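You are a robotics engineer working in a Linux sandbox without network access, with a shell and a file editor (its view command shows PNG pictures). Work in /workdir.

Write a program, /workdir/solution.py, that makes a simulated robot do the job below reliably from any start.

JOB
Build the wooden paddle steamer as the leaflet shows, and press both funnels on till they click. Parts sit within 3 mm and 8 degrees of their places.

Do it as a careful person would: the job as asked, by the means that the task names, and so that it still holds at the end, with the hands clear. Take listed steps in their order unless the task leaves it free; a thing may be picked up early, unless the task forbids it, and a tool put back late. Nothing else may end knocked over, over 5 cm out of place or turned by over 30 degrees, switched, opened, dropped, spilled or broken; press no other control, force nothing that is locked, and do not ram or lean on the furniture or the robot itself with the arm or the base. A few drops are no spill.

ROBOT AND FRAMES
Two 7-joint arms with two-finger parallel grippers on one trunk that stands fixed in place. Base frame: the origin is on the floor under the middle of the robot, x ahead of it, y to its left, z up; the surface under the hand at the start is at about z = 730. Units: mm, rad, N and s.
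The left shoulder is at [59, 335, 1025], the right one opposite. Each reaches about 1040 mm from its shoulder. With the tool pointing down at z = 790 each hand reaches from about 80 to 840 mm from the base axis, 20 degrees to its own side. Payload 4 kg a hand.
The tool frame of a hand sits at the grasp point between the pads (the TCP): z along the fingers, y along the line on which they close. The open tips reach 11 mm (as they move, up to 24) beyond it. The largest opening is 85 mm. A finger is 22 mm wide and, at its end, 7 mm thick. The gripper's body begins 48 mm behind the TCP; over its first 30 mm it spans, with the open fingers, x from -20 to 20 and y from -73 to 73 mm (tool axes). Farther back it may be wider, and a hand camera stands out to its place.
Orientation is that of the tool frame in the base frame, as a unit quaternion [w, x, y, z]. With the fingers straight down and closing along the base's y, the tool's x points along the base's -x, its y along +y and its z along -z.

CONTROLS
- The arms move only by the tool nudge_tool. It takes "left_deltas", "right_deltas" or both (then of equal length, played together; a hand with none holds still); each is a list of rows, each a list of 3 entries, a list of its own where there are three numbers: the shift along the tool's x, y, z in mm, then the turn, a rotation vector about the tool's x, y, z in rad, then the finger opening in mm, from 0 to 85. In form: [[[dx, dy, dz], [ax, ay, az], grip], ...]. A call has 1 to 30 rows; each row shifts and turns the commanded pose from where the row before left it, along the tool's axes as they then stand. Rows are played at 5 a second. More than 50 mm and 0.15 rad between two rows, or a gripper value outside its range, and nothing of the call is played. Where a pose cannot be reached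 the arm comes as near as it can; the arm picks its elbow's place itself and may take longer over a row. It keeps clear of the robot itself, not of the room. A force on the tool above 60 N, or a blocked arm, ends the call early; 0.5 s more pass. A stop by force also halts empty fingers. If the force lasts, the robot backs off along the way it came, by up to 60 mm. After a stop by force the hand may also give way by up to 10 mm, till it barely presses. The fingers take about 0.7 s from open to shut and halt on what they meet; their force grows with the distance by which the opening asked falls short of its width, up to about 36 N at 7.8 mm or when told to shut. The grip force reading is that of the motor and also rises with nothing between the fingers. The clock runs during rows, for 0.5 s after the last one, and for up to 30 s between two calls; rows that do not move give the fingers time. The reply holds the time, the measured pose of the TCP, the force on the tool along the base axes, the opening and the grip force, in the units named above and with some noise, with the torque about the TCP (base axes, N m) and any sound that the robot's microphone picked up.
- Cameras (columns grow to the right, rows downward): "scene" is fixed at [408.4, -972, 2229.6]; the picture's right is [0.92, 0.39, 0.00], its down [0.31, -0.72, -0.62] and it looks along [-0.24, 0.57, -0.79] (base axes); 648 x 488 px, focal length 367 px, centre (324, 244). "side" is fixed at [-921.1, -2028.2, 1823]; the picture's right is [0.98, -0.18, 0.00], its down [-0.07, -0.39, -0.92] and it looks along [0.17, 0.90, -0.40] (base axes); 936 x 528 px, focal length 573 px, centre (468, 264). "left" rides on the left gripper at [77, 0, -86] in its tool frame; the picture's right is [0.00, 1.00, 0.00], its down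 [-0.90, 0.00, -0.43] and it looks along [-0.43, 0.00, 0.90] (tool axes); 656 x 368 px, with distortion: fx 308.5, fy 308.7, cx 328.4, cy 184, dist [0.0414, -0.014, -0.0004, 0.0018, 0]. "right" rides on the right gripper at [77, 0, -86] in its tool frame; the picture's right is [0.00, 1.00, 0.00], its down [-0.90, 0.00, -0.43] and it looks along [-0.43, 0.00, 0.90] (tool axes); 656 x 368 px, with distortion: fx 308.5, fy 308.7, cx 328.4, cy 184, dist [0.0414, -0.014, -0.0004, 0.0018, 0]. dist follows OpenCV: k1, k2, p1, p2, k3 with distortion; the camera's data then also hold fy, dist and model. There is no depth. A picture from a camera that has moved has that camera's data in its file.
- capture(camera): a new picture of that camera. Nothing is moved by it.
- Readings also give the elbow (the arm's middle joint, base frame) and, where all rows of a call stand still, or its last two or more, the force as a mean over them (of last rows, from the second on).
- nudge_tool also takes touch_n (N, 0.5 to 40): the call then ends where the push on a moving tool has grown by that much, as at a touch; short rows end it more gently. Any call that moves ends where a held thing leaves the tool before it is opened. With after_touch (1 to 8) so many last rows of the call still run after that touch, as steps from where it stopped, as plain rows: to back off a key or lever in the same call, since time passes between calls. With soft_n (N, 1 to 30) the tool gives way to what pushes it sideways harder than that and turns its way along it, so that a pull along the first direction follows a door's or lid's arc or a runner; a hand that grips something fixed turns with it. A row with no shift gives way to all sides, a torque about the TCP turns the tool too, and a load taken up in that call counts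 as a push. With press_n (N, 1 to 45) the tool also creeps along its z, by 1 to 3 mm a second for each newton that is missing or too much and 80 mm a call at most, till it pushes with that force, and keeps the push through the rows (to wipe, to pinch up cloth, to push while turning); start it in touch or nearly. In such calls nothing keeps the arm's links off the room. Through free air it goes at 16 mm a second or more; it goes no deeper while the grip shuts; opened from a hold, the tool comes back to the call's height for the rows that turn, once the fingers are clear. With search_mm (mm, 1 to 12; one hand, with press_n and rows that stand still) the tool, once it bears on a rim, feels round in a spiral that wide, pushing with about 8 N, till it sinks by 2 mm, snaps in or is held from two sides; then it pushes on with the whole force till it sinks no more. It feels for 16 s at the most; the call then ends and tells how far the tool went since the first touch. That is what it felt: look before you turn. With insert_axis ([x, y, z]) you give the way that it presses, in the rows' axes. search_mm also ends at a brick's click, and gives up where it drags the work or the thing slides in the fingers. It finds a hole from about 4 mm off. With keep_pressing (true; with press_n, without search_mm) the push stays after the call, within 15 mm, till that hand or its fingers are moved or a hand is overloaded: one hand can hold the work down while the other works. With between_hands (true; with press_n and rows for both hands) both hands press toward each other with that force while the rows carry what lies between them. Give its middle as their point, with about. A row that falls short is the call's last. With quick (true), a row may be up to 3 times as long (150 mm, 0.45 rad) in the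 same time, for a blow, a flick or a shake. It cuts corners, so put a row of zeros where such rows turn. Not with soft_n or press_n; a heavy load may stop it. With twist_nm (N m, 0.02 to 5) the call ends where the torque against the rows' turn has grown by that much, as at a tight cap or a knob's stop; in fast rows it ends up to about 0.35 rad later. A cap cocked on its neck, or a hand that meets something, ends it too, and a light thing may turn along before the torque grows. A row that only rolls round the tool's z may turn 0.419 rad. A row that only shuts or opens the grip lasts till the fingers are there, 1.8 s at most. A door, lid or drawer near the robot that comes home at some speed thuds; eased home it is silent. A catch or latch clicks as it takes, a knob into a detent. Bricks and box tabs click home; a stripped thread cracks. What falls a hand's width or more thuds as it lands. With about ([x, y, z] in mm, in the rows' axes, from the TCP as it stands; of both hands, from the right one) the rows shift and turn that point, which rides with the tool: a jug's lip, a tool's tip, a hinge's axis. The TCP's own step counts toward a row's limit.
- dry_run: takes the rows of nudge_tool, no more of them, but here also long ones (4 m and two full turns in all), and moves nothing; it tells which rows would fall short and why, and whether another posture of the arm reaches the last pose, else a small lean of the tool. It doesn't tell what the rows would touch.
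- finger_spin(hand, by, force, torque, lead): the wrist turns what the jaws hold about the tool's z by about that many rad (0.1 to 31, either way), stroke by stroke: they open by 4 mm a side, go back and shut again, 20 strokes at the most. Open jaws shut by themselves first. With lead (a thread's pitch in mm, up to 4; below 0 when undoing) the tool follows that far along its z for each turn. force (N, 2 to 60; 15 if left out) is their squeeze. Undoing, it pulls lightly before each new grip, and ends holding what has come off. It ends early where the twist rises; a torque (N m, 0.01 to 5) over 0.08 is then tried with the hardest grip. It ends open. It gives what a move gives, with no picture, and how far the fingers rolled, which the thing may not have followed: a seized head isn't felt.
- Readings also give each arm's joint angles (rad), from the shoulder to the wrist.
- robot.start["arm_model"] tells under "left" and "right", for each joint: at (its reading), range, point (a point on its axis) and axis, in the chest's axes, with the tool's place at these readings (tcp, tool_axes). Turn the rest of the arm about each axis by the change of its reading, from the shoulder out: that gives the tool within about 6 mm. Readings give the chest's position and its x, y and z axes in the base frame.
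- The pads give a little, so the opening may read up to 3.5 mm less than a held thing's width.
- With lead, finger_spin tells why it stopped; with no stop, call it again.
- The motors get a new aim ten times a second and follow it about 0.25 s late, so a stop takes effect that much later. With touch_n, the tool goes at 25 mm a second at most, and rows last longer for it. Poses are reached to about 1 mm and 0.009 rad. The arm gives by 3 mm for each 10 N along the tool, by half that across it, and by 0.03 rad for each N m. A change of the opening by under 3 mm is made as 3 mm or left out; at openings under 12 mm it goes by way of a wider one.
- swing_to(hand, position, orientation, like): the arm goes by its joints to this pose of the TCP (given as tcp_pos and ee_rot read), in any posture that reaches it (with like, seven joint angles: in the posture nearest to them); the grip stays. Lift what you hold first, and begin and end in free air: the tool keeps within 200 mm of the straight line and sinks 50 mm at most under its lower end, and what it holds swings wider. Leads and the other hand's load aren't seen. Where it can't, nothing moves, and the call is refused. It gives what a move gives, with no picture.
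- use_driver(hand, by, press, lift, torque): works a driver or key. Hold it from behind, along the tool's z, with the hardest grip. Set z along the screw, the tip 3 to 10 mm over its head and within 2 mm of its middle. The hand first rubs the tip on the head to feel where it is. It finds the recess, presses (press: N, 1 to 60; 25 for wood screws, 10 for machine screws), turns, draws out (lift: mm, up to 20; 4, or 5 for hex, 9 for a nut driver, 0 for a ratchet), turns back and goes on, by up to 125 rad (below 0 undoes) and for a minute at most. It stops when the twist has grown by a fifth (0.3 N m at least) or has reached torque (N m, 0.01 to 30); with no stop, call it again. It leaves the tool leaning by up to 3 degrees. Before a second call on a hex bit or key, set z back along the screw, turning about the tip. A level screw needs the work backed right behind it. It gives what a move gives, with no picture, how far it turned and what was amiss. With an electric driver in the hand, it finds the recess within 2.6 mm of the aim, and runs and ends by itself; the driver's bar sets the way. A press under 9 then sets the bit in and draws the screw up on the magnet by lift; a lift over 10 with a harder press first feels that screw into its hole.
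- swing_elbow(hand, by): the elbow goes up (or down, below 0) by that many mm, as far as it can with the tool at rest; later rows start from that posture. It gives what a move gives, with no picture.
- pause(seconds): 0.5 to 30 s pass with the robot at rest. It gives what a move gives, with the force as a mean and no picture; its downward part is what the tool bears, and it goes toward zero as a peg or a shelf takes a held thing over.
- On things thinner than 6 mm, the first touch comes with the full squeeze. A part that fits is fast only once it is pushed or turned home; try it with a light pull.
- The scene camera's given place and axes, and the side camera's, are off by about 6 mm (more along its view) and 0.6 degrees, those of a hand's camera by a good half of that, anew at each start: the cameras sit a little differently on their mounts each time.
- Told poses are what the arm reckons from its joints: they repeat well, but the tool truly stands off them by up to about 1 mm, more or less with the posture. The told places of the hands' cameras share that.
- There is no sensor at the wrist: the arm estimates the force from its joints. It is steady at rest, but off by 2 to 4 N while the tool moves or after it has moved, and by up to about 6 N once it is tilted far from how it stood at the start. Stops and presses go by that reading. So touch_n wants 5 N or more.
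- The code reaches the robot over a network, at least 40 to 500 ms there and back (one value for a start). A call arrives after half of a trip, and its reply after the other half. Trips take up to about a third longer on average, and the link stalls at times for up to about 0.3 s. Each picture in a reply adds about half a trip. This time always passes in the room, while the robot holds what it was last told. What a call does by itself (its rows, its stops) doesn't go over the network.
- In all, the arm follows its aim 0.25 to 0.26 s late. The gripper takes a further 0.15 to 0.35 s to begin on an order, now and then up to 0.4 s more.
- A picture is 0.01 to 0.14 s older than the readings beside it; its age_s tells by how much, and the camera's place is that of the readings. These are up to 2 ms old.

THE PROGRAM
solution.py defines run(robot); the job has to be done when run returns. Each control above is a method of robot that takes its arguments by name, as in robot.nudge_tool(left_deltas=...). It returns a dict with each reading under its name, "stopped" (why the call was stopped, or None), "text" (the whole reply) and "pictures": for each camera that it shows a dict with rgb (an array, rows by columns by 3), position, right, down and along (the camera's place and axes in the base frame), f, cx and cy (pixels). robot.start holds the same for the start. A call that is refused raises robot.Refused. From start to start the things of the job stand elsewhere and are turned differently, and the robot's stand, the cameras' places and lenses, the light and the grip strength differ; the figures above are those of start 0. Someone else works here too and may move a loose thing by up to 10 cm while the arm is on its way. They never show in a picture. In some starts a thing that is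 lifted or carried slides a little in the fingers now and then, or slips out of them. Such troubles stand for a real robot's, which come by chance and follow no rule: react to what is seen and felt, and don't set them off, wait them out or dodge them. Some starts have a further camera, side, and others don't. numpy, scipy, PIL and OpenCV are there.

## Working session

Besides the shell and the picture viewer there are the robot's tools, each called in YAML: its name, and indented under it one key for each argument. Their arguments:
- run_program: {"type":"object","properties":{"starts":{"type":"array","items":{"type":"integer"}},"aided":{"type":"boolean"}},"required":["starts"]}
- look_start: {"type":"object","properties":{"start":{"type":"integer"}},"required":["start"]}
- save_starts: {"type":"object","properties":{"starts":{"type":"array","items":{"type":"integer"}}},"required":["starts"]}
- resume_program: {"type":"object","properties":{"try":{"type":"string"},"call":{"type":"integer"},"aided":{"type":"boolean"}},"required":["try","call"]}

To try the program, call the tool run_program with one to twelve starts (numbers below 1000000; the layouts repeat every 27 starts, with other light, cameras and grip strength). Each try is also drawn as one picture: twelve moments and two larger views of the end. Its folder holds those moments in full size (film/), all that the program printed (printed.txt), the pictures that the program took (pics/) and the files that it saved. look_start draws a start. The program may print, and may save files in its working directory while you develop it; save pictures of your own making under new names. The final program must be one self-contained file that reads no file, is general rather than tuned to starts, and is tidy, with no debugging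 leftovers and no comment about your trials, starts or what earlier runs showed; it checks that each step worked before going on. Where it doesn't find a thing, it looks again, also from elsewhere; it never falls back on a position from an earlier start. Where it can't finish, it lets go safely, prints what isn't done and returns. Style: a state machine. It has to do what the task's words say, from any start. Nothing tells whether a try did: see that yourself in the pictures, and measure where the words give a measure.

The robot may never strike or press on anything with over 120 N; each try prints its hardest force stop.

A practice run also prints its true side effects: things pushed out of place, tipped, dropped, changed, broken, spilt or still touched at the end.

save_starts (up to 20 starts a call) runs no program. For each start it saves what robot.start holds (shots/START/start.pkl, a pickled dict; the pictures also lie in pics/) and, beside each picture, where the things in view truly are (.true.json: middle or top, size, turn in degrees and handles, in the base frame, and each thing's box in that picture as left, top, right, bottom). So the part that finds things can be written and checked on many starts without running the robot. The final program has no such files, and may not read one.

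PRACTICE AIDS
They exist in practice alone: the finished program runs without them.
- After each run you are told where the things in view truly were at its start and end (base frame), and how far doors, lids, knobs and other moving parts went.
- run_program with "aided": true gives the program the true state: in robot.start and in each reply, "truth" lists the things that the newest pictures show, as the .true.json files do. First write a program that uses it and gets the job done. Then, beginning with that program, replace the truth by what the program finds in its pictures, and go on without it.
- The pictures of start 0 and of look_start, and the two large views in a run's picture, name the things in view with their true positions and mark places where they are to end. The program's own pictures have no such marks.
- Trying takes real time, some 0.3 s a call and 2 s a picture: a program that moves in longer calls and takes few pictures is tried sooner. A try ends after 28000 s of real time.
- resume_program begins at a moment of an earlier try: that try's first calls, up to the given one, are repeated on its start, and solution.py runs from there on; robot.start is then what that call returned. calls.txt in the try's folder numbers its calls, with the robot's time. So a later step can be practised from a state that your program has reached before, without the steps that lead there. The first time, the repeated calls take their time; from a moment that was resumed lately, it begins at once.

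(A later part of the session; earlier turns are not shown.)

View /workdir/v/a.png

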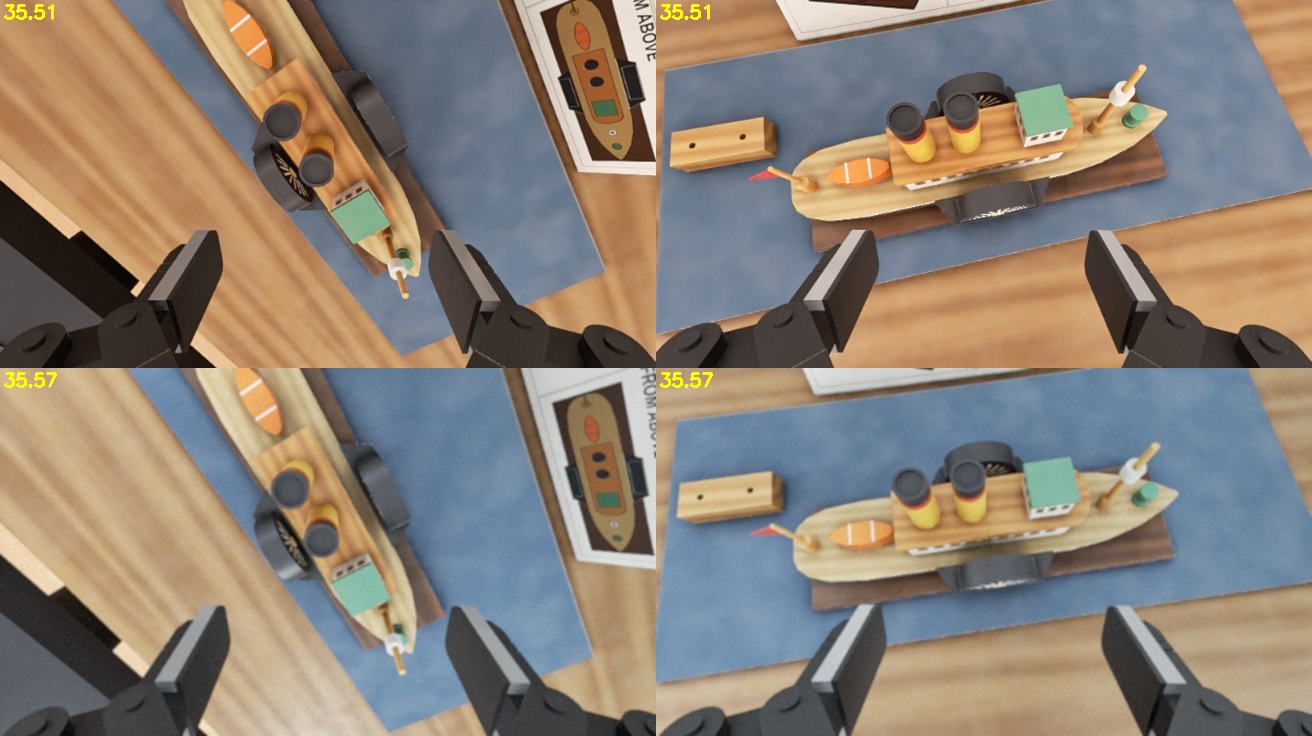

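```bash
cd /workdir && wc -l src/*.py && sed -n 1,420p src/f_job.py
```

```text
   257 src/a_geom.py
   236 src/b_models.py
   368 src/c_view.py
   273 src/d_plan.py
   109 src/e_arm.py
   330 src/e_scene.py
   559 src/f_job.py
    77 src/z_dev.py
  2209 total


# ---------------------------------------------------------------- the job

TRAVEL_MARGIN = 12.0
MOST_SETBACKS = 10
FAIR_PRICE = 11.0
SLANT = 0.95  # A long, low part that is let go at this slant settles on its foot.


class OutOfReach(Trouble):
    """A dry run found no way; nothing has moved."""


def camera_pose(arm, eye, spin, tilt):
    """The tool's pose that puts its camera at eye, looking down, tilted toward its own side of the hand."""
    fingers_off = angle(arm.told_mount[:3, 2], EZ)
    R = attitude(spin, -(fingers_off + tilt) * rot(EZ * spin) @ EY)
    return within_reach(arm, frame(eye - R @ arm.told_mount[:3, 3], R))


def rest_pose(arm):
    return frame(arm.shoulder * (1, 1, 0) + (340, 170 * arm.side, TABLE + 290), attitude(0.3 * arm.side))


class Job:
    """The states of the job; each returns the next one, or None at the end."""

    def __init__(self, robot):
        self.arms = [Arm(robot, "right", -1), Arm(robot, "left", 1)]
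        self.arm, self.scene, self.surveyed = self.arms[0], Scene(), False
        self.part = self.plan = self.seat = None    # what is moved, how, and to which pose on the hull, if to any
        self.turn = self.offset = None              # from the part's pose to the plan's, and from pictures to readings
        self.gripped = self.held = self.put = None  # the part in the tool frame, at first and now; the tool at the seat
        self.spot = None                            # where to look first for what is missing
        self.failed = []
        self.setbacks = self.misses = self.most_placed = 0

    def after(self, state):
        """The state that follows trouble in this one."""
        placed = len(self.scene.seated())
        self.setbacks = 1 if placed > self.most_placed else self.setbacks + 1
        self.most_placed = max(placed, self.most_placed)
        if state == self.withdraw:
            return self.report
        if state == self.give_up:
            return self.withdraw
        return self.recover if self.setbacks <= MOST_SETBACKS else self.give_up

    # ---- moving about

    def obstacles(self, middle, *without):
        return Terrain(self.scene.items(*without), middle, 700, 3.0, (TRAVEL_MARGIN,))

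    def path(self, arm, start, goal, opening, held=None):
        """A route over all that is known; a long one also keeps high enough for what may not be."""
        body = hand_shape(round(opening)).surface[::2]
        if held is not None:
            body = np.vstack([body, apply(held, self.part.kind.shape.surface[::7])])
        terrain = self.obstacles((start[:3, 3] + goal[:3, 3]) / 2, self.part if held is not None else None)
        if np.linalg.norm(goal[:2, 3] - start[:2, 3]) > 60:
            np.maximum(terrain.layers, TABLE + (128 if held is None else 63), out=terrain.layers)
        return route(arm, start, goal, terrain, body, TRAVEL_MARGIN)

    def travel(self, arm, goal, opening):
        """Go somewhere with an empty hand, which takes its new opening once it is clear."""
        poses = self.path(arm, arm.pose, goal, max(opening, arm.opening))
        if not arm.reaches(poses):
            raise OutOfReach(f"the {arm.name} arm finds no way")
        if abs(opening - arm.opening) > 1:
            rise = [pose for pose in poses if np.linalg.norm(pose[:2, 3] - arm.pose[:2, 3]) < 1]
            if rise:
                arm.move(*rise)
            poses, arm.opening = poses[len(rise):] or poses[-1:], opening
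        arm.move(*poses)

    def make_way(self, arm):
        """Move the other arm aside."""
        for other in self.arms:
            if other is not arm and apart(other.pose, rest_pose(other))[0] > 30:
                self.travel(other, rest_pose(other), other.opening)

    def look_from(self, arm, eye, spin=0.0, tilt=0.0):
        pose = camera_pose(arm, np.asarray(eye, float), spin, tilt)
        clearance = self.obstacles(pose[:3, 3]).gaps(apply(pose, hand_shape(FULL_OPENING).surface)).min()
        self.make_way(arm)
        self.travel(arm, within_reach(arm, shifted(pose, EZ * max(0, 25 - clearance))), FULL_OPENING)
        return arm.look()

    def tour(self, spot):
        """Pictures of a spot from up to three sides."""
        arms = sorted(self.arms, key=lambda arm: np.linalg.norm(arm.shoulder - spot) - 100 * (arm is self.arm))
        views, twist = [], 0.2 * (self.setbacks % 3 - 1)
        for arm, (spin, tilt) in product(arms, ((1.2, -0.4), (0, 0.25), (-1.2, -0.4), (0, -0.3))):
            sight = rot(EZ * (spin + twist)) @ (np.sin(tilt + 0.1), 0, -np.cos(tilt + 0.1))
            if len(views) < 3:
                with suppress(OutOfReach):
                    views.append(self.look_from(arm, spot - 320 * sight, spin + twist, tilt))
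                    self.arm = arm
        if not views:
            raise Trouble("no camera gets there")
        return views

    # ---- finding things

    def unfold(self):
        """Bring an arm whose shoulder or wrist is bent the other way round into the usual posture."""
        for arm in self.arms:
            if min(arm.joints[1], arm.joints[5]) < 0:
                self.make_way(arm)
                with suppress(arm.robot.Refused):
                    arm.swing(shifted(rest_pose(arm), (50, -80 * arm.side, 30)))
        return self.survey

    def survey(self):
        """Find the board and the hull, calibrate both cameras on the hull, then find the leaflet and the parts."""
        self.scene = scene = Scene()
        wide = []
        for arm in self.arms:
            self.arm, arm.mount = arm, arm.told_mount
            for x, y in ((590, 20), (560, -150), (590, 250), (420, 50)):
                wide.append(self.look_from(arm, (x - 10 * self.setbacks, y * arm.side, TABLE + 480), tilt=0.17))
                if scene.hull or self.find_hull(wide):
                    break
            else:
                raise Trouble("the hull was not found")
            wide.append(self.calibrate_camera(arm, wide[-1]))
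        scene.board.pose = shifted(scene.board.pose, EZ * (scene.hull.pose[2, 3] - scene.board.pose[2, 3]))
        scene.check(scene.board, wide, (8, 8, 0.1, 0.001, 0.001, 0.02))
        scene.search(Thing(LEAFLET_STAND), wide, (scene.board.pose @ frame((0, 230, 0)), 250, 80), swing=0.25)
        scene.find_parts(wide, (scene.board.pose, 380, 162))
        self.surveyed = True
        return self.look_around if scene.missing() else self.choose

    def find_hull(self, views):
        scene, hull = self.scene, Thing(HULL)
        if not scene.board:
            scene.find_board(views)
        if scene.board and scene.search(hull, views, (scene.board.pose, 260, 160)):
            scene.hull = hull
        return bool(scene.hull)

    def calibrate_camera(self, arm, first):
        """Take three more pictures for it, and return the one that shows this arm's half of the board."""
        scene = self.scene
        board, ahead = scene.board.pose, yaw_of(scene.board.pose) + np.pi / 2
        views = [self.look_from(arm, apply(board, (-255 * arm.side, -15, 330)), ahead)]
        for turn in (1, -1):
            views.append(self.look_from(arm, scene.hull.middle + board[:3, :3] @ (-70 * turn, 0, 210), ahead + 1.2 * turn, -0.35))
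        scene.move(scene.hull, calibrate(arm, [first] + views, HULL.shape, scene.hull.pose))
        scores = [agreement(HULL.shape, scene.hull.pose, view, [])[0] for view in [first] + views]
        note(arm.name, "mount", arm.mount[:3, 3], np.degrees(rotvec(arm.mount[:3, :3] @ arm.told_mount[:3, :3].T)), "hull", show(scene.hull.pose), np.array(scores))  #D
        if min(scores) < FOUND - 0.02 * self.setbacks:
            raise Trouble(f"the {arm.name} camera's pictures of the hull disagree")
        return views[0]

    def look_around(self):
        """See what has changed where something went wrong; while anything is missing or doubtful, look farther afield."""
        scene = self.scene
        places = [(0, 0), (-250, 0), (250, 0)] + [(-420, -60), (-200, -260), (200, -260), (420, -60)] * (self.setbacks > 1)
        spots = [apply(scene.board.pose, (x, y, 0)) for x, y in places]
        if self.spot is not None:
            spots = [self.spot] + sorted(spots, key=lambda spot: np.linalg.norm(spot - self.spot))
        for spot in spots:
            views = self.tour(np.r_[spot[:2], TABLE + 30])
            scene.review(views)
            scene.find_parts(views, (frame(spot), 210, 210), tumbled=True)
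            for part in [part for kind in KIT for part in scene.loose(kind)]:
                scene.note_seat(part)
            if not (scene.missing() or scene.doubtful()):
                break
        scene.least_merit = max(0.8 * scene.least_merit, GONE) if scene.missing() else FOUND
        self.spot = None
        return self.choose

    # ---- planning

    def choose(self):
        """Take the leaflet's next place, and the part and grip that suit it best."""
        scene = self.scene
        self.plan = None
        for self.part in scene.of(FUNNEL):
            if self.part.seat is not None and not self.part.clicked and self.part.presses < 2:
                return self.press
        self.part = None
        if not scene.open_steps():
            return self.inspect
        step = scene.open_steps()[0]
        tasks = [(part, scene.hull.pose @ seat) for kind, seat in step for part in scene.loose(kind)]
        for limit in (FAIR_PRICE, np.inf):
            if any(self.adopt(scene.loose(kind), scene.hull.pose @ seat @ kind.turns, True, limit) for kind, seat in step):
                return self.approach
            for part, seat in tasks * (self.setbacks < MOST_SETBACKS):
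                if any(self.adopt([part], *stopover, limit) for stopover in self.stopovers(part, seat, limit - 1)):
                    self.setbacks += 1
                    return self.approach
        if not tasks or self.setbacks >= MOST_SETBACKS:
            raise Trouble(f"no {step[0][0].name} can be taken")
        self.setbacks += 1
        self.part = tasks[self.setbacks % len(tasks)][0]
        self.spot = self.part.middle
        return self.push

    def site(self, part, poses, gaps):
        return Site(part.kind, poses, self.scene.items(part), gaps, self.failed)

    def adopt(self, parts, goals, on_hull, limit):
        """Take up the best plan that brings one of the parts to one of the goals and passes a dry run."""
        sites = [(part, self.site(part, part.like_poses(), TAKING), self.site(part, goals, PUTTING)) for part in parts]
        for _ in range(5):
            options = [(plan, part) for part, *ends in sites for plan in plans(self.arms, part.kind, *ends, limit)]
            if not options:
                return False
            plan, part = min(options, key=lambda option: option[0].price + 0.3 * (option[0].arm is not self.arm))
            self.plan, self.part, self.arm, self.turn = plan, part, plan.arm, inv(part.pose) @ plan.start
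            self.seat = inv(self.scene.hull.pose) @ plan.goal if on_hull else None
            note("==", part.kind.name, plan.arm.name, round(plan.price, 1), "w", plan.grip.width, "lean", [round(np.degrees(angle(-EZ, (T @ plan.grip.tool)[:3, 2]))) for T in (plan.start, plan.goal)], plan.grip.tool[:3, 3], plan.opening, plan.release, "" if on_hull else "STOPOVER " + show(plan.goal))  #D
            if self.feasible():
                return True
            self.failed += [(plan.arm, pose @ plan.grip.tool) for pose in (plan.start, plan.goal)]
        return False

    def feasible(self):
        arm, plan = self.arm, self.plan
        take, put = plan.start @ plan.grip.tool, plan.goal @ plan.grip.tool
        lifted, hover = shifted(take, EZ * plan.lift), shifted(put, EZ * (self.part.kind.depth + HOVER))
        self.make_way(arm)
        poses = self.path(arm, arm.pose, self.over_part(), plan.opening) + [take, lifted]
        return arm.reaches(poses + self.path(arm, lifted, hover, plan.grip.width, inv(plan.grip.tool)) + [put])

    def stopovers(self, part, seat, limit):
        """Where to put down a part that no grip brings straight to its seat, so that a new grip gets it further."""
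        scene, kind, uprightness = self.scene, part.kind, part.pose[2, 2]
        nearest = [seat @ kind.turns]
        if kind is FLAGSTAFF and np.linalg.norm(part.pose[:3, 3] - seat[:3, 3]) > 5:
            nearest.append(seat @ even_turns(24))
            yield nearest[-1], True
        for spot in scene.free_spots(part):
            targets = [self.site(part, poses, PUTTING) for poses in nearest]
            attitudes = [R for R in kind.attitudes if R[2, 2] > min(uprightness, 0.7) - 0.5] + [part.like_poses()[0][:3, :3]]
            for poses in filter(None, (scene.free_poses(part, spot, R) for R in attitudes)):
                there, turns = self.site(part, poses, TAKING), kind.turns if poses[0][2, 2] > UPRIGHT else kind.turns[:1]
                onward = next(filter(None, (plans(self.arms, kind, there, target, limit) for target in targets)), [])
                if onward:
                    poses = [plan.start @ turn for plan in onward[:8] for turn in turns]
                    yield poses, False
                    targets.append(self.site(part, poses, PUTTING))
            if uprightness < -0.7:
                for poses in filter(None, (scene.free_poses(part, spot, rot(side * SLANT * EY)) for side in (1, -1))):
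                    yield poses, False

    # ---- taking a part

    def take_pose(self):
        return self.part.pose @ self.turn @ self.plan.grip.tool

    def over_part(self):
        """The hand just above the part, ready to go down round it."""
        take = self.take_pose()
        top = apply(self.part.pose, self.part.kind.shape.corners)[:, 2].max()
        tips = apply(take, EZ * tip_reach(self.plan.opening))[2]
        return within_reach(self.arm, shifted(take, EZ * max(45, top + 22 - tips)))

    def approach(self):
        """Go over the part and see it from close by."""
        arm, part, planned = self.arm, self.part, self.take_pose()
        self.spot = part.middle
        self.travel(arm, self.over_part(), self.plan.opening)
        view = arm.look()
        if not self.scene.check(part, [view]):
            self.scene.forget(part)
            raise Trouble(f"the {part.kind.name} is not where it was")
        self.offset = arm.pose @ inv(view.tool)
        if np.greater(apart(planned, self.take_pose()), (5, 0.12)).any() and self.setbacks < MOST_SETBACKS:
            self.setbacks += 1
            return self.choose
        return self.grasp

    def grasp(self):
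        """Go down round the part, feeling for anything in the way, and shut the fingers."""
        arm, part, plan = self.arm, self.part, self.plan
        take = self.offset @ self.take_pose()
        self.failed.append((arm, take))
        way = [within_reach(arm, shifted(take, EZ * z)) for z in np.linspace(arm.pose[2, 3] - take[2, 3], 0, 8)]
        arm.move(way[0])
        if arm.feel(*way, step=5, force=9):
            arm.feel(take, step=3, force=9)
        note("at take", show(inv(take) @ arm.pose), arm.force)  #D
        if np.greater(apart(arm.pose, take), (3, 0.05)).any():
            raise Trouble("the fingers did not get down round the part")
        view, axis = arm.look(), part.pose[:3, 2]
        if not self.scene.check(part, [view], np.multiply(part.spread, 0.6), FAINT) or part.pose[:3, 2] @ axis < 0:
            raise Trouble(f"the {part.kind.name} is not between the fingers as planned")
        arm.open_to(0)
        note("width", arm.width, arm.force)  #D
        if not (arm.holding and -4 < arm.width - plan.grip.width < 2):
            arm.open_to(plan.opening)
            raise Trouble("the fingers did not close on the part as planned")
        self.failed.pop()
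        self.held = self.gripped = self.squared(inv(view.tool) @ part.pose @ self.turn)
        arm.clicked, self.misses, part.merit = False, 0, 1.0
        return self.carry

    def squared(self, held):
        """A part's pose in the tool frame after the pads have centred and squared it."""
        planned = inv(self.plan.grip.tool)
        change = held @ inv(planned)
        centre = apply(planned, self.part.kind.shape.middle * EZ)
        shift = (apply(change, centre) - centre) * (1, 0, 1)
        return twisted(planned, np.r_[shift, rotvec(change[:3, :3]) * EY], centre)

    def carry(self):
        """Lift the part and bring it over its goal."""
        arm, plan = self.arm, self.plan
        arm.rise(plan.lift, step=10)
        height = 25 + (self.part.kind.peg if self.seat is None else self.part.kind.depth)
        hover = within_reach(arm, shifted(plan.goal @ inv(self.held), EZ * height))
        inject(self, hover)  #D
        arm.move(*self.path(arm, arm.pose, hover, plan.grip.width, self.held))
        return self.set_down if self.seat is None else self.align

    def see_held(self, view):
        """Measure how the part sits in the fingers: since the grip, it may have slid and swung under its weight."""
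        shape, pads = self.part.kind.shape, apply(view.tool, EZ * (tip_reach(self.plan.grip.width) - 8))
        across = view.tool[:3, 1]
        level = unit(np.cross(across, EZ))
        axes = np.column_stack([level, across, np.cross(level, across)])

        def tried(start, spread):
            pose = fit(shape, start, [view], [], spread, (4, 3, 2, 2), axes, pads)[0]
            return agreement(shape, pose, view, [])[0], pose

        firm, loose = (0.5, 0.6, 0.8, 0.005, 0.012, 0.005), (0.6, 0.6, 3, 0.005, 0.06, 0.005)
        score, pose = tried(view.tool @ self.gripped, firm)
        starts = [twisted(view.tool @ self.gripped, np.r_[-drop * EZ, swing * across], pads)
                  for drop, swing in product((-9, -6, -3, 0, 3, 6, 9, 13), (-0.1, 0, 0.1))] + [view.tool @ self.held]
        best, slid = max((tried(start, loose) for start in starts), key=rating)
        note("held", round(score, 2), show(inv(view.tool) @ pose @ inv(self.gripped)), round(best, 2), show(inv(view.tool) @ slid @ inv(self.gripped)))  #D
        if best > max(1.2 * score, 0.3):
            pose = slid
        self.held, self.part.pose = inv(view.tool) @ pose, pose

    # ---- putting it down

    def sight(self):
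        """See the held part and the hull, and work out the tool's pose at the seat. Returns how the part stands to it."""
        arm, scene = self.arm, self.scene
        view = arm.look()
        self.see_held(view)
        if not (scene.check(scene.hull, [view], SLIGHT, FAINT) or scene.check(scene.hull, [view])):
            raise Trouble("the hull is not where it was")
        goal = scene.hull.pose @ self.seat
        if not self.part.kind.fold:
            goal = goal @ yawed(yaw_of(inv(goal) @ self.part.pose))
        self.put = arm.as_told(view, goal @ inv(self.held))
        note("   off", show(inv(goal) @ self.part.pose))  #D
        return inv(goal) @ self.part.pose

    def align(self):
        """Bring the part square over its pins, by pictures that show both."""
        arm, kind = self.arm, self.part.kind
        for attempt in range(4):
            off = self.sight()
            around = Terrain(self.scene.items(self.part), self.put[:3, 3], 340, 1.0, (0,))
            if around.gaps(apply(self.put, hand_shape(self.plan.grip.width).surface)).min() < -4:
                self.failed.append((arm, self.put))
                raise Trouble(f"the hand has no room the way it holds the {kind.name}")
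            miss = np.linalg.norm(off[:2, 3]) + np.linalg.norm(rotvec(off[:3, :3])) * 0.5 * kind.shape.radius
            if attempt and miss < 1.5 and off[2, 3] < kind.depth + HOVER + 3:
                break
            if arm.feel(shifted(self.put, EZ * (kind.depth + HOVER - 2)), step=5, force=12):
                return self.back_off
        return self.insert

    def insert(self):
        """Lower the part onto its pins, feeling for them where it hangs, and push it home."""
        arm, kind = self.arm, self.part.kind

        def height():
            return arm.pose[2, 3] - self.put[2, 3]

        arm.feel(shifted(self.put, EZ * (height() - 2)), shifted(self.put, -2 * EZ), step=max(2, height() / 24), force=12)
        note("insert", arm.pose[:3, 3] - self.put[:3, 3], arm.force)  #D
        searched = False
        for _ in range(6):
            before = height()
            arm.push_down(12, min(30, 4 + int(max(before, 0) / 2)))
            stuck = before - height() < 2
            if height() < 4 or stuck and searched:
                break
            if stuck:
                arm.push_down(10, search_mm=3 + self.misses)
                searched = True
        note("left", arm.pose[:3, 3] - self.put[:3, 3])  #D
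        if height() < 4 and (kind is FUNNEL and not arm.clicked or height() > 2):
            arm.push_down(20)
        if kind is FUNNEL and arm.clicked or self.misses > 1 and height() < 4 or self.sight()[2, 3] < 4:
            return self.release
        return self.back_off

    def back_off(self):
        """Lift the part clear of its pins for another try."""
        arm, kind = self.arm, self.part.kind
        self.misses += 1
        if self.misses > 3:
            self.failed.append((arm, self.put))
            raise Trouble(f"the {kind.name} does not go onto its pins")
        arm.rise(max(self.put[2, 3] + kind.depth + HOVER + 5 - arm.pose[2, 3], 8), step=8)
        return self.align

    def let_go(self, pose):
        self.part.pose, self.spot = pose, pose[:3, 3]
        self.arm.open_to(self.plan.release)
        self.held = None
        self.arm.move(shifted(self.arm.pose, -RETREAT * self.arm.pose[:3, 2]), step=15)
        self.arm.rise(38)

    def release(self):
        """Let go, and see that the part has stayed in its place."""
        arm, part, scene = self.arm, self.part, self.scene
```

```bash
cd /workdir && sed -n 420,560p src/f_job.py
```

```text
        arm, part, scene = self.arm, self.part, self.scene
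        home = scene.hull.pose @ self.seat
        part.clicked, part.spread = arm.clicked, LEANING
        self.let_go(home)
        view = arm.look()
        scene.check(scene.hull, [view], SLIGHT)
        scene.move(part, scene.hull.pose @ self.seat)
        if part.kind is FUNNEL and part.clicked or scene.check(part, [view], (2, 2, 2, 0.02, 0.02, 0.05)):
            scene.note_seat(part)
        if part.seat is None:
            raise Trouble(f"the {part.kind.name} does not yet stand as the leaflet shows")
        return self.choose

    def set_down(self):
        """Put the part down for a new grip. It may tip as it is let go, so its pose counts as doubtful."""
        arm, goal = self.arm, self.plan.goal
        view = arm.look()
        self.see_held(view)
        put = arm.as_told(view, goal @ inv(self.held))
        arm.move(shifted(put, EZ * (self.part.kind.peg + 10)), step=15)
        arm.feel(shifted(put, -4 * EZ), step=2, force=7)
        self.let_go(view.tool @ inv(arm.as_told(view, view.tool)) @ arm.pose @ self.held)
        self.part.merit = FOUND
        return self.look_around

    # ---- with shut fingers

    def come_over(self, arm, pose):
        """Bring the shut fingers over a pose at the part, and look. Returns the pose as the picture corrects it."""
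        scene, part = self.scene, self.part
        self.arm, self.spot = arm, part.middle
        self.make_way(arm)
        self.travel(arm, within_reach(arm, shifted(pose, 35 * EZ)), 0)
        view = arm.look()
        if not (scene.check(part, [view]) if part.seat is None else scene.check(scene.hull, [view], SLIGHT, FAINT)):
            raise Trouble(f"the {part.kind.name} is not where it was")
        return shifted(pose, apply(arm.as_told(view, np.eye(4)), part.middle) - self.spot)

    def press(self):
        """Press on top of a funnel, harder and harder, till it clicks."""
        funnel = self.part
        funnel.presses += 1
        top = apply(funnel.pose, EZ * FUNNEL.shape.corners[:, 2].max())
        arm = min(self.arms, key=lambda arm: np.linalg.norm(arm.shoulder - top) - 60 * (arm is self.arm))
        R = within_reach(arm, frame(top + 45 * EZ, attitude(0)))[:3, :3]
        touch = self.come_over(arm, frame(top - R[:, 2] * tip_reach(0), R))
        arm.clicked = False
        arm.move(shifted(touch, 10 * EZ), step=15)
        arm.feel(shifted(touch, -4 * EZ), step=2, force=8)
        for force in (20, 28, 36, 45):
            if not arm.clicked:
                arm.push_down(force)
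        funnel.clicked = arm.clicked
        arm.rise(30)
        return self.choose

    def push(self):
        """Push a part that no grip suits to where one will."""
        options = self.scene.pushes(self.arms, self.part)
        if not options:
            self.scene.forget(self.part)
            raise Trouble(f"the fingers cannot get at the {self.part.kind.name}")

        def reluctance(option):
            price, _, start, _ = option
            return price + 3 * sum(apart(start, pose)[0] < 15 for _, pose in self.failed)

        _, arm, start, way = min(options, key=reluctance)
        note("== push", self.part.kind.name, show(start), way)  #D
        self.failed.append((arm, start))
        start = self.come_over(arm, start)
        arm.feel(start, step=4, force=9)
        if arm.pose[2, 3] < start[2, 3] + 4:
            arm.feel(shifted(arm.pose, way), step=4, force=12)
        arm.rise(50)
        self.scene.things.remove(self.part)
        return self.look_around

    # ---- trouble and the end

    def recover(self):
        """Put back what is still held; then rise and look."""
        arm = self.arm
        if self.held is not None and arm.holding:
            self.plan.goal, self.plan.release, self.seat = self.plan.start, self.plan.opening, None
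            self.plan.lift = self.part.kind.depth + LIFT_OFF
            return self.carry
        if self.held is not None:
            self.spot, self.held = arm.pose[:3, 3], None
            self.scene.things.remove(self.part)
        for arm in self.arms:
            if arm.pose[2, 3] < TABLE + 220:
                arm.rise(50)
        return self.look_around if self.surveyed else self.unfold

    def inspect(self):
        """See the whole steamer once more."""
        scene = self.scene
        views = self.tour(scene.hull.middle)
        scene.review(views)
        for part in scene.seated():
            score, share = scene.rate(part, part.pose, views)
            note("inspect", part.kind.name, round(score, 2), round(share, 2))  #D
            if score < GONE and share > 0.5 and not part.clicked:
                part.seat, self.spot = None, part.middle
                raise Trouble(f"the {part.kind.name} has left its place")
        return self.withdraw

    def give_up(self):
        """Lower what is still held till it rests on something, and let go."""
        arm = self.arm
        if self.held is not None and arm.holding:
            down = shifted(arm.pose, EZ * (TABLE - arm.pose[2, 3]))
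            arm.feel(down, step=5, force=7)
            self.let_go(arm.pose @ self.held)
        return self.withdraw

    def withdraw(self):
        for arm in self.arms:
            self.travel(arm, rest_pose(arm), arm.opening)
        return self.report

    def report(self):
        scene = self.scene
        undone = [f"the {kind.name} is not in its place" for step in scene.open_steps() for kind, _ in step]
        undone += ["a funnel has not clicked" for part in scene.seated() if part.kind is FUNNEL and not part.clicked]
        print("Not done: " + "; ".join(undone) if undone else "The steamer is built.")


def run(robot):
    robot = recorded(robot)  #D
    job = Job(robot)
    state = job.unfold
    while state:
        try:
            state = state()
        except (Trouble, robot.Refused) as trouble:
            note("TROUBLE", state.__name__, trouble, show(job.arm.pose))  #D
            print(f"{state.__name__}: {trouble}")
            state = job.after(state)
```

```bash
cd /workdir && cat src/e_scene.py
```

```text
# ---------------------------------------------------------------- what stands where

# How far a pose may be off: shifts along and turns about the base axes.
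SLIGHT = (1.5, 1.5, 0.7, 0.002, 0.002, 0.008)
STANDING = (4, 4, 0.7, 0.004, 0.004, 0.08)
LEANING = (4, 4, 3, 0.08, 0.08, 0.08)

# Ratings of a pose. FAINT will do for a thing that has just been seen and now lies in the hand's shade.
SURE, FOUND, GONE, FAINT = 0.45, 0.27, 0.17, 0.08

# What to look for, the easiest first, and how many there are.
KIT = {SALOON: 1, WHEELHOUSE: 1, FUNNEL: 2, PADDLE_BOX: 2, CAPSTAN: 1, LIFEBOAT: 1, SUN_DECK: 1, HOLDER: 1, MAST: 1,
       FLAGSTAFF: 1}

STROKE = 45


class Thing:
    """One thing on the table. seat is its pose in the hull's frame, once it is in its place."""

    def __init__(self, kind, pose=None):
        self.kind, self.pose, self.spread, self.merit = kind, pose, STANDING, 1.0
        self.seat, self.clicked, self.presses = None, False, 0

    @property
    def item(self):
        return self.kind.shape, self.pose

    @property
    def middle(self):
        return apply(self.pose, self.kind.shape.middle)

    def like_poses(self):
        """Its poses that look the same and differ by turns about the vertical."""
        return self.pose @ self.kind.turns if abs(self.pose[2, 2]) > UPRIGHT else [self.kind.usual(self.pose)]


class Scene:
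    """The things on the table, as the pictures showed them."""

    def __init__(self):
        self.things, self.ghosts = [], []
        self.board = self.hull = None
        self.least_merit = FOUND

    def of(self, kind):
        return [thing for thing in self.things if thing.kind is kind]

    def loose(self, kind):
        return [thing for thing in self.of(kind) if thing.seat is None]

    def seated(self):
        return [thing for thing in self.things if thing.seat is not None]

    def missing(self):
        return [kind for kind, count in KIT.items() if len(self.of(kind)) < count]

    def doubtful(self):
        return [thing for thing in self.things if thing.seat is None and thing.merit < SURE]

    def open_steps(self):
        """The leaflet's steps that are not done, each with its empty places."""
        steps = [[(kind, frame(seat)) for kind, seat in step
                  if not any(np.allclose(seat, thing.seat[:3, 3], atol=1) for thing in self.seated())] for step in STEPS]
        return [step for step in steps if step]

    def items(self, *without):
        return [thing.item for thing in self.things if thing not in without]

    def screens(self, thing, pose):
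        """What may hide a thing at this pose; the hull takes its parts along."""
        riders = self.seated() if thing is self.hull else []
        return self.items(thing, self.board, *riders) + [(rider.kind.shape, pose @ rider.seat) for rider in riders]

    def move(self, thing, pose):
        thing.pose = pose
        if thing not in self.things:
            self.things.append(thing)
        if thing is self.hull:
            for rider in self.seated():
                rider.pose = pose @ rider.seat

    def forget(self, thing):
        self.things.remove(thing)
        self.ghosts.append(thing)

    def note_seat(self, part):
        """Count a part as in its place if its pose says so."""
        kind = part.kind
        for seat in (seat for step in self.open_steps() for other, seat in step if other is kind):
            turn = yaw_of(inv(self.hull.pose @ seat) @ part.pose)
            seat = seat @ yawed(np.round(turn * kind.fold / (2 * np.pi)) * 2 * np.pi / kind.fold if kind.fold else turn)
            off = inv(self.hull.pose @ seat) @ part.pose
            note("   seat", kind.name, show(off))  #D
            if np.hypot(*off[:2, 3]) < 3 and abs(off[2, 3]) < 3.5 and off[2, 2] > UPRIGHT and abs(yaw_of(off)) < 0.08:
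                part.seat, part.pose = seat, self.hull.pose @ seat

    # ---- following what is known

    def rate(self, thing, pose, views):
        """How well the pictures bear a pose out, near ones counting more, and the most that one of them shows."""
        shape, screens = thing.kind.shape, self.screens(thing, pose)
        poses = [fit(shape, pose, [view], screens, SLIGHT, (3, 2))[0] if len(views) > 1 else pose for view in views]
        scores, shares = np.array([agreement(shape, T, view, screens) for T, view in zip(poses, views)]).T
        weights = shares / [np.sum((view.camera[:3, 3] - pose[:3, 3]) ** 2) for view in views]
        return scores @ weights / (weights.sum() + 1e-12), shares.max()

    def tried(self, thing, start, views, spread, reaches=(6, 4, 3, 2, 2)):
        """Fit a thing from a pose on; returns its rating and the pose."""
        pose = fit(thing.kind.shape, start, views, self.screens(thing, start), spread, reaches)[0]
        if thing.kind is FLAGSTAFF and pose[2, 2] > 0.98:
            pose = aim_flag(pose, views, self.screens(thing, pose))
        if thing.kind is CAPSTAN:
            pose = find_foot(pose, views, self.screens(thing, pose))
        return *self.rate(thing, pose, views), pose

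    def check(self, thing, views, spread=None, least=GONE):
        """Fit a thing anew, near where it was. Returns whether it may still be there."""
        spread = thing.spread if spread is None else spread
        score, share, pose = self.tried(thing, thing.pose, views, np.minimum(spread, STANDING))
        if share < 0.03:
            return True
        if score < SURE or np.greater(spread, STANDING).any():
            starts = [shifted(thing.pose, shift * (1, 1, 0)) for shift in shifts_in_picture(views[0], 1.5 * spread[0], 1)]
            other = max((self.tried(thing, start, views, spread) for start in starts), key=rating)
            if other[0] > score + 0.08:
                score, share, pose = other
        note("   check", thing.kind.name, round(score, 2), round(share, 2), show(inv(thing.pose) @ pose))  #D
        if score > least:
            self.move(thing, pose)
        return score > least or share < (0.12 if thing is self.hull else 0.4)

    def review(self, views):
        """Fit anew what the pictures show of the loose things, and forget those that are gone."""
        if not self.check(self.hull, views, least=FOUND):
            self.search(self.hull, views, (self.hull.pose, 160, 160))
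        for thing in [thing for kind in KIT for thing in self.loose(kind)]:
            if not self.check(thing, views):
                self.forget(thing)

    # ---- finding what is not

    def find_board(self, views):
        """The blue oblong on the table; its y axis points away from the robot."""
        top = TABLE + BOARD_THICKNESS
        found = []
        for view in views:
            blue = ((view.likeness(0) > 0.6) & view.valid).astype(np.uint8)
            _, labels, stats, _ = cv2.connectedComponentsWithStats(cv2.morphologyEx(blue, cv2.MORPH_OPEN, np.ones((3, 3))))
            if len(stats) > 1 and stats[1:, 4].max() > 0.02 * blue.size:
                v, u = np.nonzero(labels == 1 + stats[1:, 4].argmax())
                rays = np.c_[(np.c_[u, v] - view.centre) / view.focal, np.ones(len(u))] @ view.camera[:3, :3].T
                found.append((view.camera[:3, 3] + rays * (top - view.camera[2, 3]) / rays[:, 2:])[:, :2])
        if found:
            middle, sides, turn = cv2.minAreaRect(np.vstack(found).astype(np.float32))
            note("board", np.round(middle), np.round(sides), round(turn))  #D
            if abs(np.sort(sides)[::-1] - np.ptp(BOARD.shape.corners, axis=0)[:2]).max() < 40:
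                pose = planar(*middle, top, np.radians((turn + 90 * (sides[1] > sides[0])) % 180 - 180))
                self.board = Thing(BOARD)
                self.move(self.board, fit(BOARD.shape, pose, views, [], (15, 15, 0.5, 0.002, 0.002, 0.03), (8, 5, 3, 2))[0])

    def candidates(self, thing, views, area, attitudes, on, swing):
        """Rated poses of a thing that rests in one of these attitudes within an area (pose, half length, half width),
        on the table, the board or the things named by on, turned from the area's axes by no more than swing."""
        kind, shape, (middle, *halves) = thing.kind, thing.kind.shape, area
        leaning, uprightness = attitudes is kind.slants, attitudes[0][2, 2]
        step = 3.0 if kind.peg else np.clip(shape.radius / 9, 4, 16)
        x, y = np.meshgrid(*(np.arange(-half, half + 0.1, step) for half in halves))
        grid = apply(middle, np.c_[x.ravel(), y.ravel(), np.zeros(x.size)])
        floors = [Terrain([base.item for base in (self.board, *bases)], middle[:3, 3], np.hypot(*halves) + 10, 3.0, (0,))
                  for bases in [on] + [[], [self.hull]] * leaning]
        spots = np.unique(np.vstack([grid - floor.gaps(grid) * EZ for floor in floors]).round(1), axis=0)
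        spots[:, 2] -= kind.peg * (uprightness > UPRIGHT)
        fold = kind.fold if abs(uprightness) > UPRIGHT else 1
        count = 2 * int(np.ceil(swing * shape.radius / ((2.0 if leaning else 1.3) * step * max(fold, 1))))
        yaws = np.linspace(-swing / fold, swing / fold, count, endpoint=False) if fold else [0]
        turns = [rot(EZ * (yaw_of(middle) + yaw)) @ attitude for yaw, attitude in product(yaws, attitudes)]
        taken = self.items(thing, self.board, *on, *self.seated() * (thing is self.hull))
        spread = (step, step, 4, 0.15, 0.15, 0.15) if leaning else (step, step, 1.0, 0.004, 0.004, step / shape.radius)
        for group in [views] if leaning else [[view] for view in views]:
            poses = guesses(group, shape, turns, spots, step, taken, 16 if len(spots) < 200 or leaning else 4)
            if poses and fold == 1 and swing == np.pi:
                poses.append(twisted(poses[0], np.r_[0, 0, 0, np.pi * EZ], apply(poses[0], shape.middle)))
            for pose in poses:
                scale = group[0].focal[0] / np.linalg.norm(apply(pose, shape.middle) - group[0].camera[:3, 3])
                reaches = np.maximum(max(4, 1.2 * step * scale) * np.array([1, 0.7, 0.4, 0.25, 0, 0]), 2)
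                yield self.tried(thing, pose, group, spread, reaches)

    def merit(self, thing, score, share, pose):
        """A rating, lowered where little is seen, the thing is not upright, lies within another
        or was sought there in vain."""
        kind, points = thing.kind, thing.kind.shape.paint[0][:100]
        doubts = sum(ghost.kind is kind and np.linalg.norm(ghost.middle - apply(pose, kind.shape.middle)) < 8
                     and angle(ghost.pose[:3, 2], pose[:3, 2]) < 0.3 for ghost in self.ghosts)
        within = sum(shape.holds(apply(inv(T) @ pose, points[points[:, 2] >= 0]), 3).mean() for shape, T in self.items(thing))
        return score * min(1, share / 0.7) * 0.75 ** (doubts + 10 * within) * (1 if pose[2, 2] > UPRIGHT else 0.88)

    def shortlist(self, thing, views, ways, swing):
        """The best few candidates for each way to rest."""
        for way in ways:
            best = []
            for *_, pose in sorted(self.candidates(thing, views, *way, swing), key=lambda entry: -self.merit(thing, *entry)):
                if len(best) < 4 and not any(np.less(apart(pose, other), (5, 0.15)).all() for other in best):
                    best.append(pose)
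            yield from best

    def weighed(self, thing, start, views):
        """The merit and the pose of a thing that rests flat, fitted to all pictures."""
        score, share, pose = self.tried(thing, start, views, STANDING)
        return self.merit(thing, score, share, pose), pose

    def leant(self, thing, start, views):
        """The same for a thing that may lean anyhow, fitted again from poses round the best one."""
        best = self.tried(thing, start, views, LEANING, (8, 6, 4, 3, 2, 2))
        for sign, step in product((1, -1, 1, -1) * int(best[0] > GONE), np.diag((3, 3, 3, 0.12, 0.12, 0.12))):
            start = twisted(best[2], sign * step, apply(best[2], thing.kind.shape.middle))
            best = max(best, self.tried(thing, start, views, LEANING, (3, 2, 2, 2)), key=rating)
        return 0.85 * self.merit(thing, *best), best[2]

    def leanings(self, thing, views, rated, supports):
        """More rated poses: where a part may have tipped onto another, hang on its pins or lean near the rated ones."""
        kind, places = thing.kind, []
        ground = Terrain(self.items(), self.hull.middle, 700, 2.0, (0,))
        starts = [start for _, pose in rated[:4] for start in (pose, settled(kind.shape, pose, ground))]
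        starts += [shifted(self.hull.pose @ seat, EZ * z) for step in self.open_steps()[:1] for other, seat in step
                   if other is kind for z in np.arange(0, kind.depth + 4, 5)]
        found = [self.leant(thing, pose, views) for pose in starts]
        for place in [apply(pose, kind.shape.middle) for _, pose in rated]:
            if len(places) == 3 or max(map(rating, rated + found)) > SURE:
                break
            if all(np.hypot(*(place - other)[:2]) > 30 for other in places):
                places.append(place)
                ways = [((frame(place), 27, 27), kind.slants, supports)]
                found += [self.leant(thing, pose, views) for pose in self.shortlist(thing, views, ways, np.pi)]
        return found

    def search(self, thing, views, area, tumbled=False, swing=np.pi):
        """Look for a thing within an area; if tumbled, it may also lie or lean anyhow. Returns whether it was found."""
        kind, again = thing.kind, thing in self.doubtful()
        supports = [other for other in self.things if other.kind in (HULL, SALOON, SUN_DECK, HOLDER)] * tumbled
        for view in views:
            view.discount([support.item for support in supports if support.kind is not HOLDER])
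        if kind.peg:
            ways = [((holder.pose, 42, 6), [np.eye(3)], [holder]) for holder in self.of(HOLDER)]
        else:
            ways = [(area, [np.eye(3)], supports)]
        ways += [(area, [attitude], supports) for attitude in kind.attitudes if tumbled and attitude[2, 2] < UPRIGHT]
        rated = [self.weighed(thing, pose, views) for pose in self.shortlist(thing, views, ways, swing)]
        if tumbled and not again:
            rated += self.leanings(thing, views, sorted(rated, key=rating, reverse=True), supports)
        merit, pose = max(rated, key=rating, default=(0, None))
        note("search", kind.name, np.sort([m for m, _ in rated])[::-1][:7])  #D
        if merit < (1.25 * thing.merit if again else self.least_merit):
            return False
        note("   found", show(pose), "up", pose[2, :3])  #D
        thing.spread, thing.merit = (LEANING, merit) if tumbled else (STANDING, 1.0)
        self.move(thing, pose)
        return True

    def find_parts(self, views, area, tumbled=False):
        """Look for all that is missing, and for better matches of what is doubtful."""
        for thing in self.doubtful():
            self.search(thing, views, area, tumbled)
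        for kind in self.missing():
            while kind in self.missing() and self.search(Thing(kind), views, area, tumbled and kind is not HOLDER):
                continue

    # ---- making room

    def surroundings(self, part):
        return np.vstack([apply(pose, shape.surface[::5]) for shape, pose in self.items(part, self.board)])

    def strokes(self, arms, part):
        """How shut fingers can push a part, from all sides and also off its middle. Yields the way that
        the part will go, and for that way the options: a price, the arm, its first pose and its shift."""
        shape = part.kind.shape
        points, centre = apply(part.pose, shape.surface[::3]), apply(part.pose, shape.mass_centre)
        whole, ground = (Terrain(items, centre, 340 + shape.radius, 1.0, (3,)) for items in (self.items(), self.items(part)))
        for turn, aside in product(yawed(yaw_of(part.pose)) @ even_turns(16), (0, -0.4, 0.4)):
            ahead, left, options = turn[:3, 0], turn[:3, 1], []
            line = centre + aside * np.ptp(points @ left) * left
            strip = points[abs((points - line) @ left) < 8]
            if not len(strip):
                continue
            depths = (strip - line) @ ahead
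            tip = np.r_[line[:2] + (depths.min() - 18) * ahead[:2], strip[depths < depths.min() + 6, 2].max() - 10]
            for quarter, lean in product(range(4), [(0, 0, 0), *at(circle(0.3, n=6), 0)]):
                R = attitude(yaw_of(turn) + quarter * np.pi / 2, lean)
                start = frame(tip - R[:, 2] * tip_reach(0), R)
                hand = apply(start, hand_shape(0).surface)
                gaps = [whole.gaps(hand).min()] + [ground.gaps(hand + far * ahead).min() for far in range(9, STROKE + 1, 9)]
                lift = max(0, 2 - min(gaps))
                price = 0.4 * lift + 3 * abs(aside) + 3 * np.linalg.norm(lean)
                poses = np.array([shifted(start, lift * EZ + far * ahead) for far in (0, STROKE)])
                options += [(price + strain(arm, poses, 0).max(), arm, poses[0], STROKE * ahead) for arm in arms if lift < 7]
            offsets = (points - tip) * (1, 1, 0)
            yield unit(offsets[np.linalg.norm(offsets, axis=1).argmin()]), options

    def pushes(self, arms, part):
        """The options of all strokes, priced lower where they bring the part into the open, into reach or onto its foot."""
        points, others, found = apply(part.pose, part.kind.shape.surface[::9]), KDTree(self.surroundings(part)), []
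        for way, options in self.strokes(arms, part):
            room = sum(min(others.query(points + far * way)[0].min(), 30) for far in (8, 16, 28, 40)) / 8
            rights_it = part.kind is SALOON and part.pose[:3, 2] @ way < -0.9
            gain = room + 5 * rights_it + 0.01 * way @ (EASY_REACH - part.middle)
            found += [(price - gain, *stroke) for price, *stroke in options if np.isfinite(price)]
        return found

    def free_spots(self, part):
        """A few spots on and before the board, far from each other and from all but this part."""
        radius, (length, width) = min(part.kind.shape.radius, 40), BOARD.shape.corners.max(0)[:2]
        grid = np.array(list(product(np.arange(-length, length, 20), np.arange(-width - 100, width, 20), [0])))
        inside = np.minimum(length - abs(grid[:, 0]), width - abs(grid[:, 1]))
        spots = apply(self.board.pose, grid) - np.outer(inside < 0, BOARD_THICKNESS * EZ)
        room = KDTree(self.surroundings(part)[:, :2]).query(spots[:, :2])[0] - radius
        merit = np.minimum(room, 70) + 25 * (inside > 0) - 0.05 * np.linalg.norm(spots - part.middle, axis=1)
        merit[(room < 15) | (abs(inside) < radius + 5)] = -np.inf
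        found = []
        while len(found) < 4 and np.isfinite(merit.max()):
            found.append(spots[merit.argmax()])
            merit[np.linalg.norm(spots - found[-1], axis=1) < 130] = -np.inf
        return found

    def free_poses(self, part, spot, attitude):
        """The poses in which a part would rest on a spot in this attitude, clear of all else."""
        shape, ground = part.kind.shape, Terrain(self.items(part), spot, 150, 2.0, (8,))
        poses = [resting(shape, turn[:3, :3] @ attitude, *spot) for turn in even_turns(24)]
        return [pose for pose in poses if ground.gaps(apply(pose, shape.surface)).min() > -3]
```

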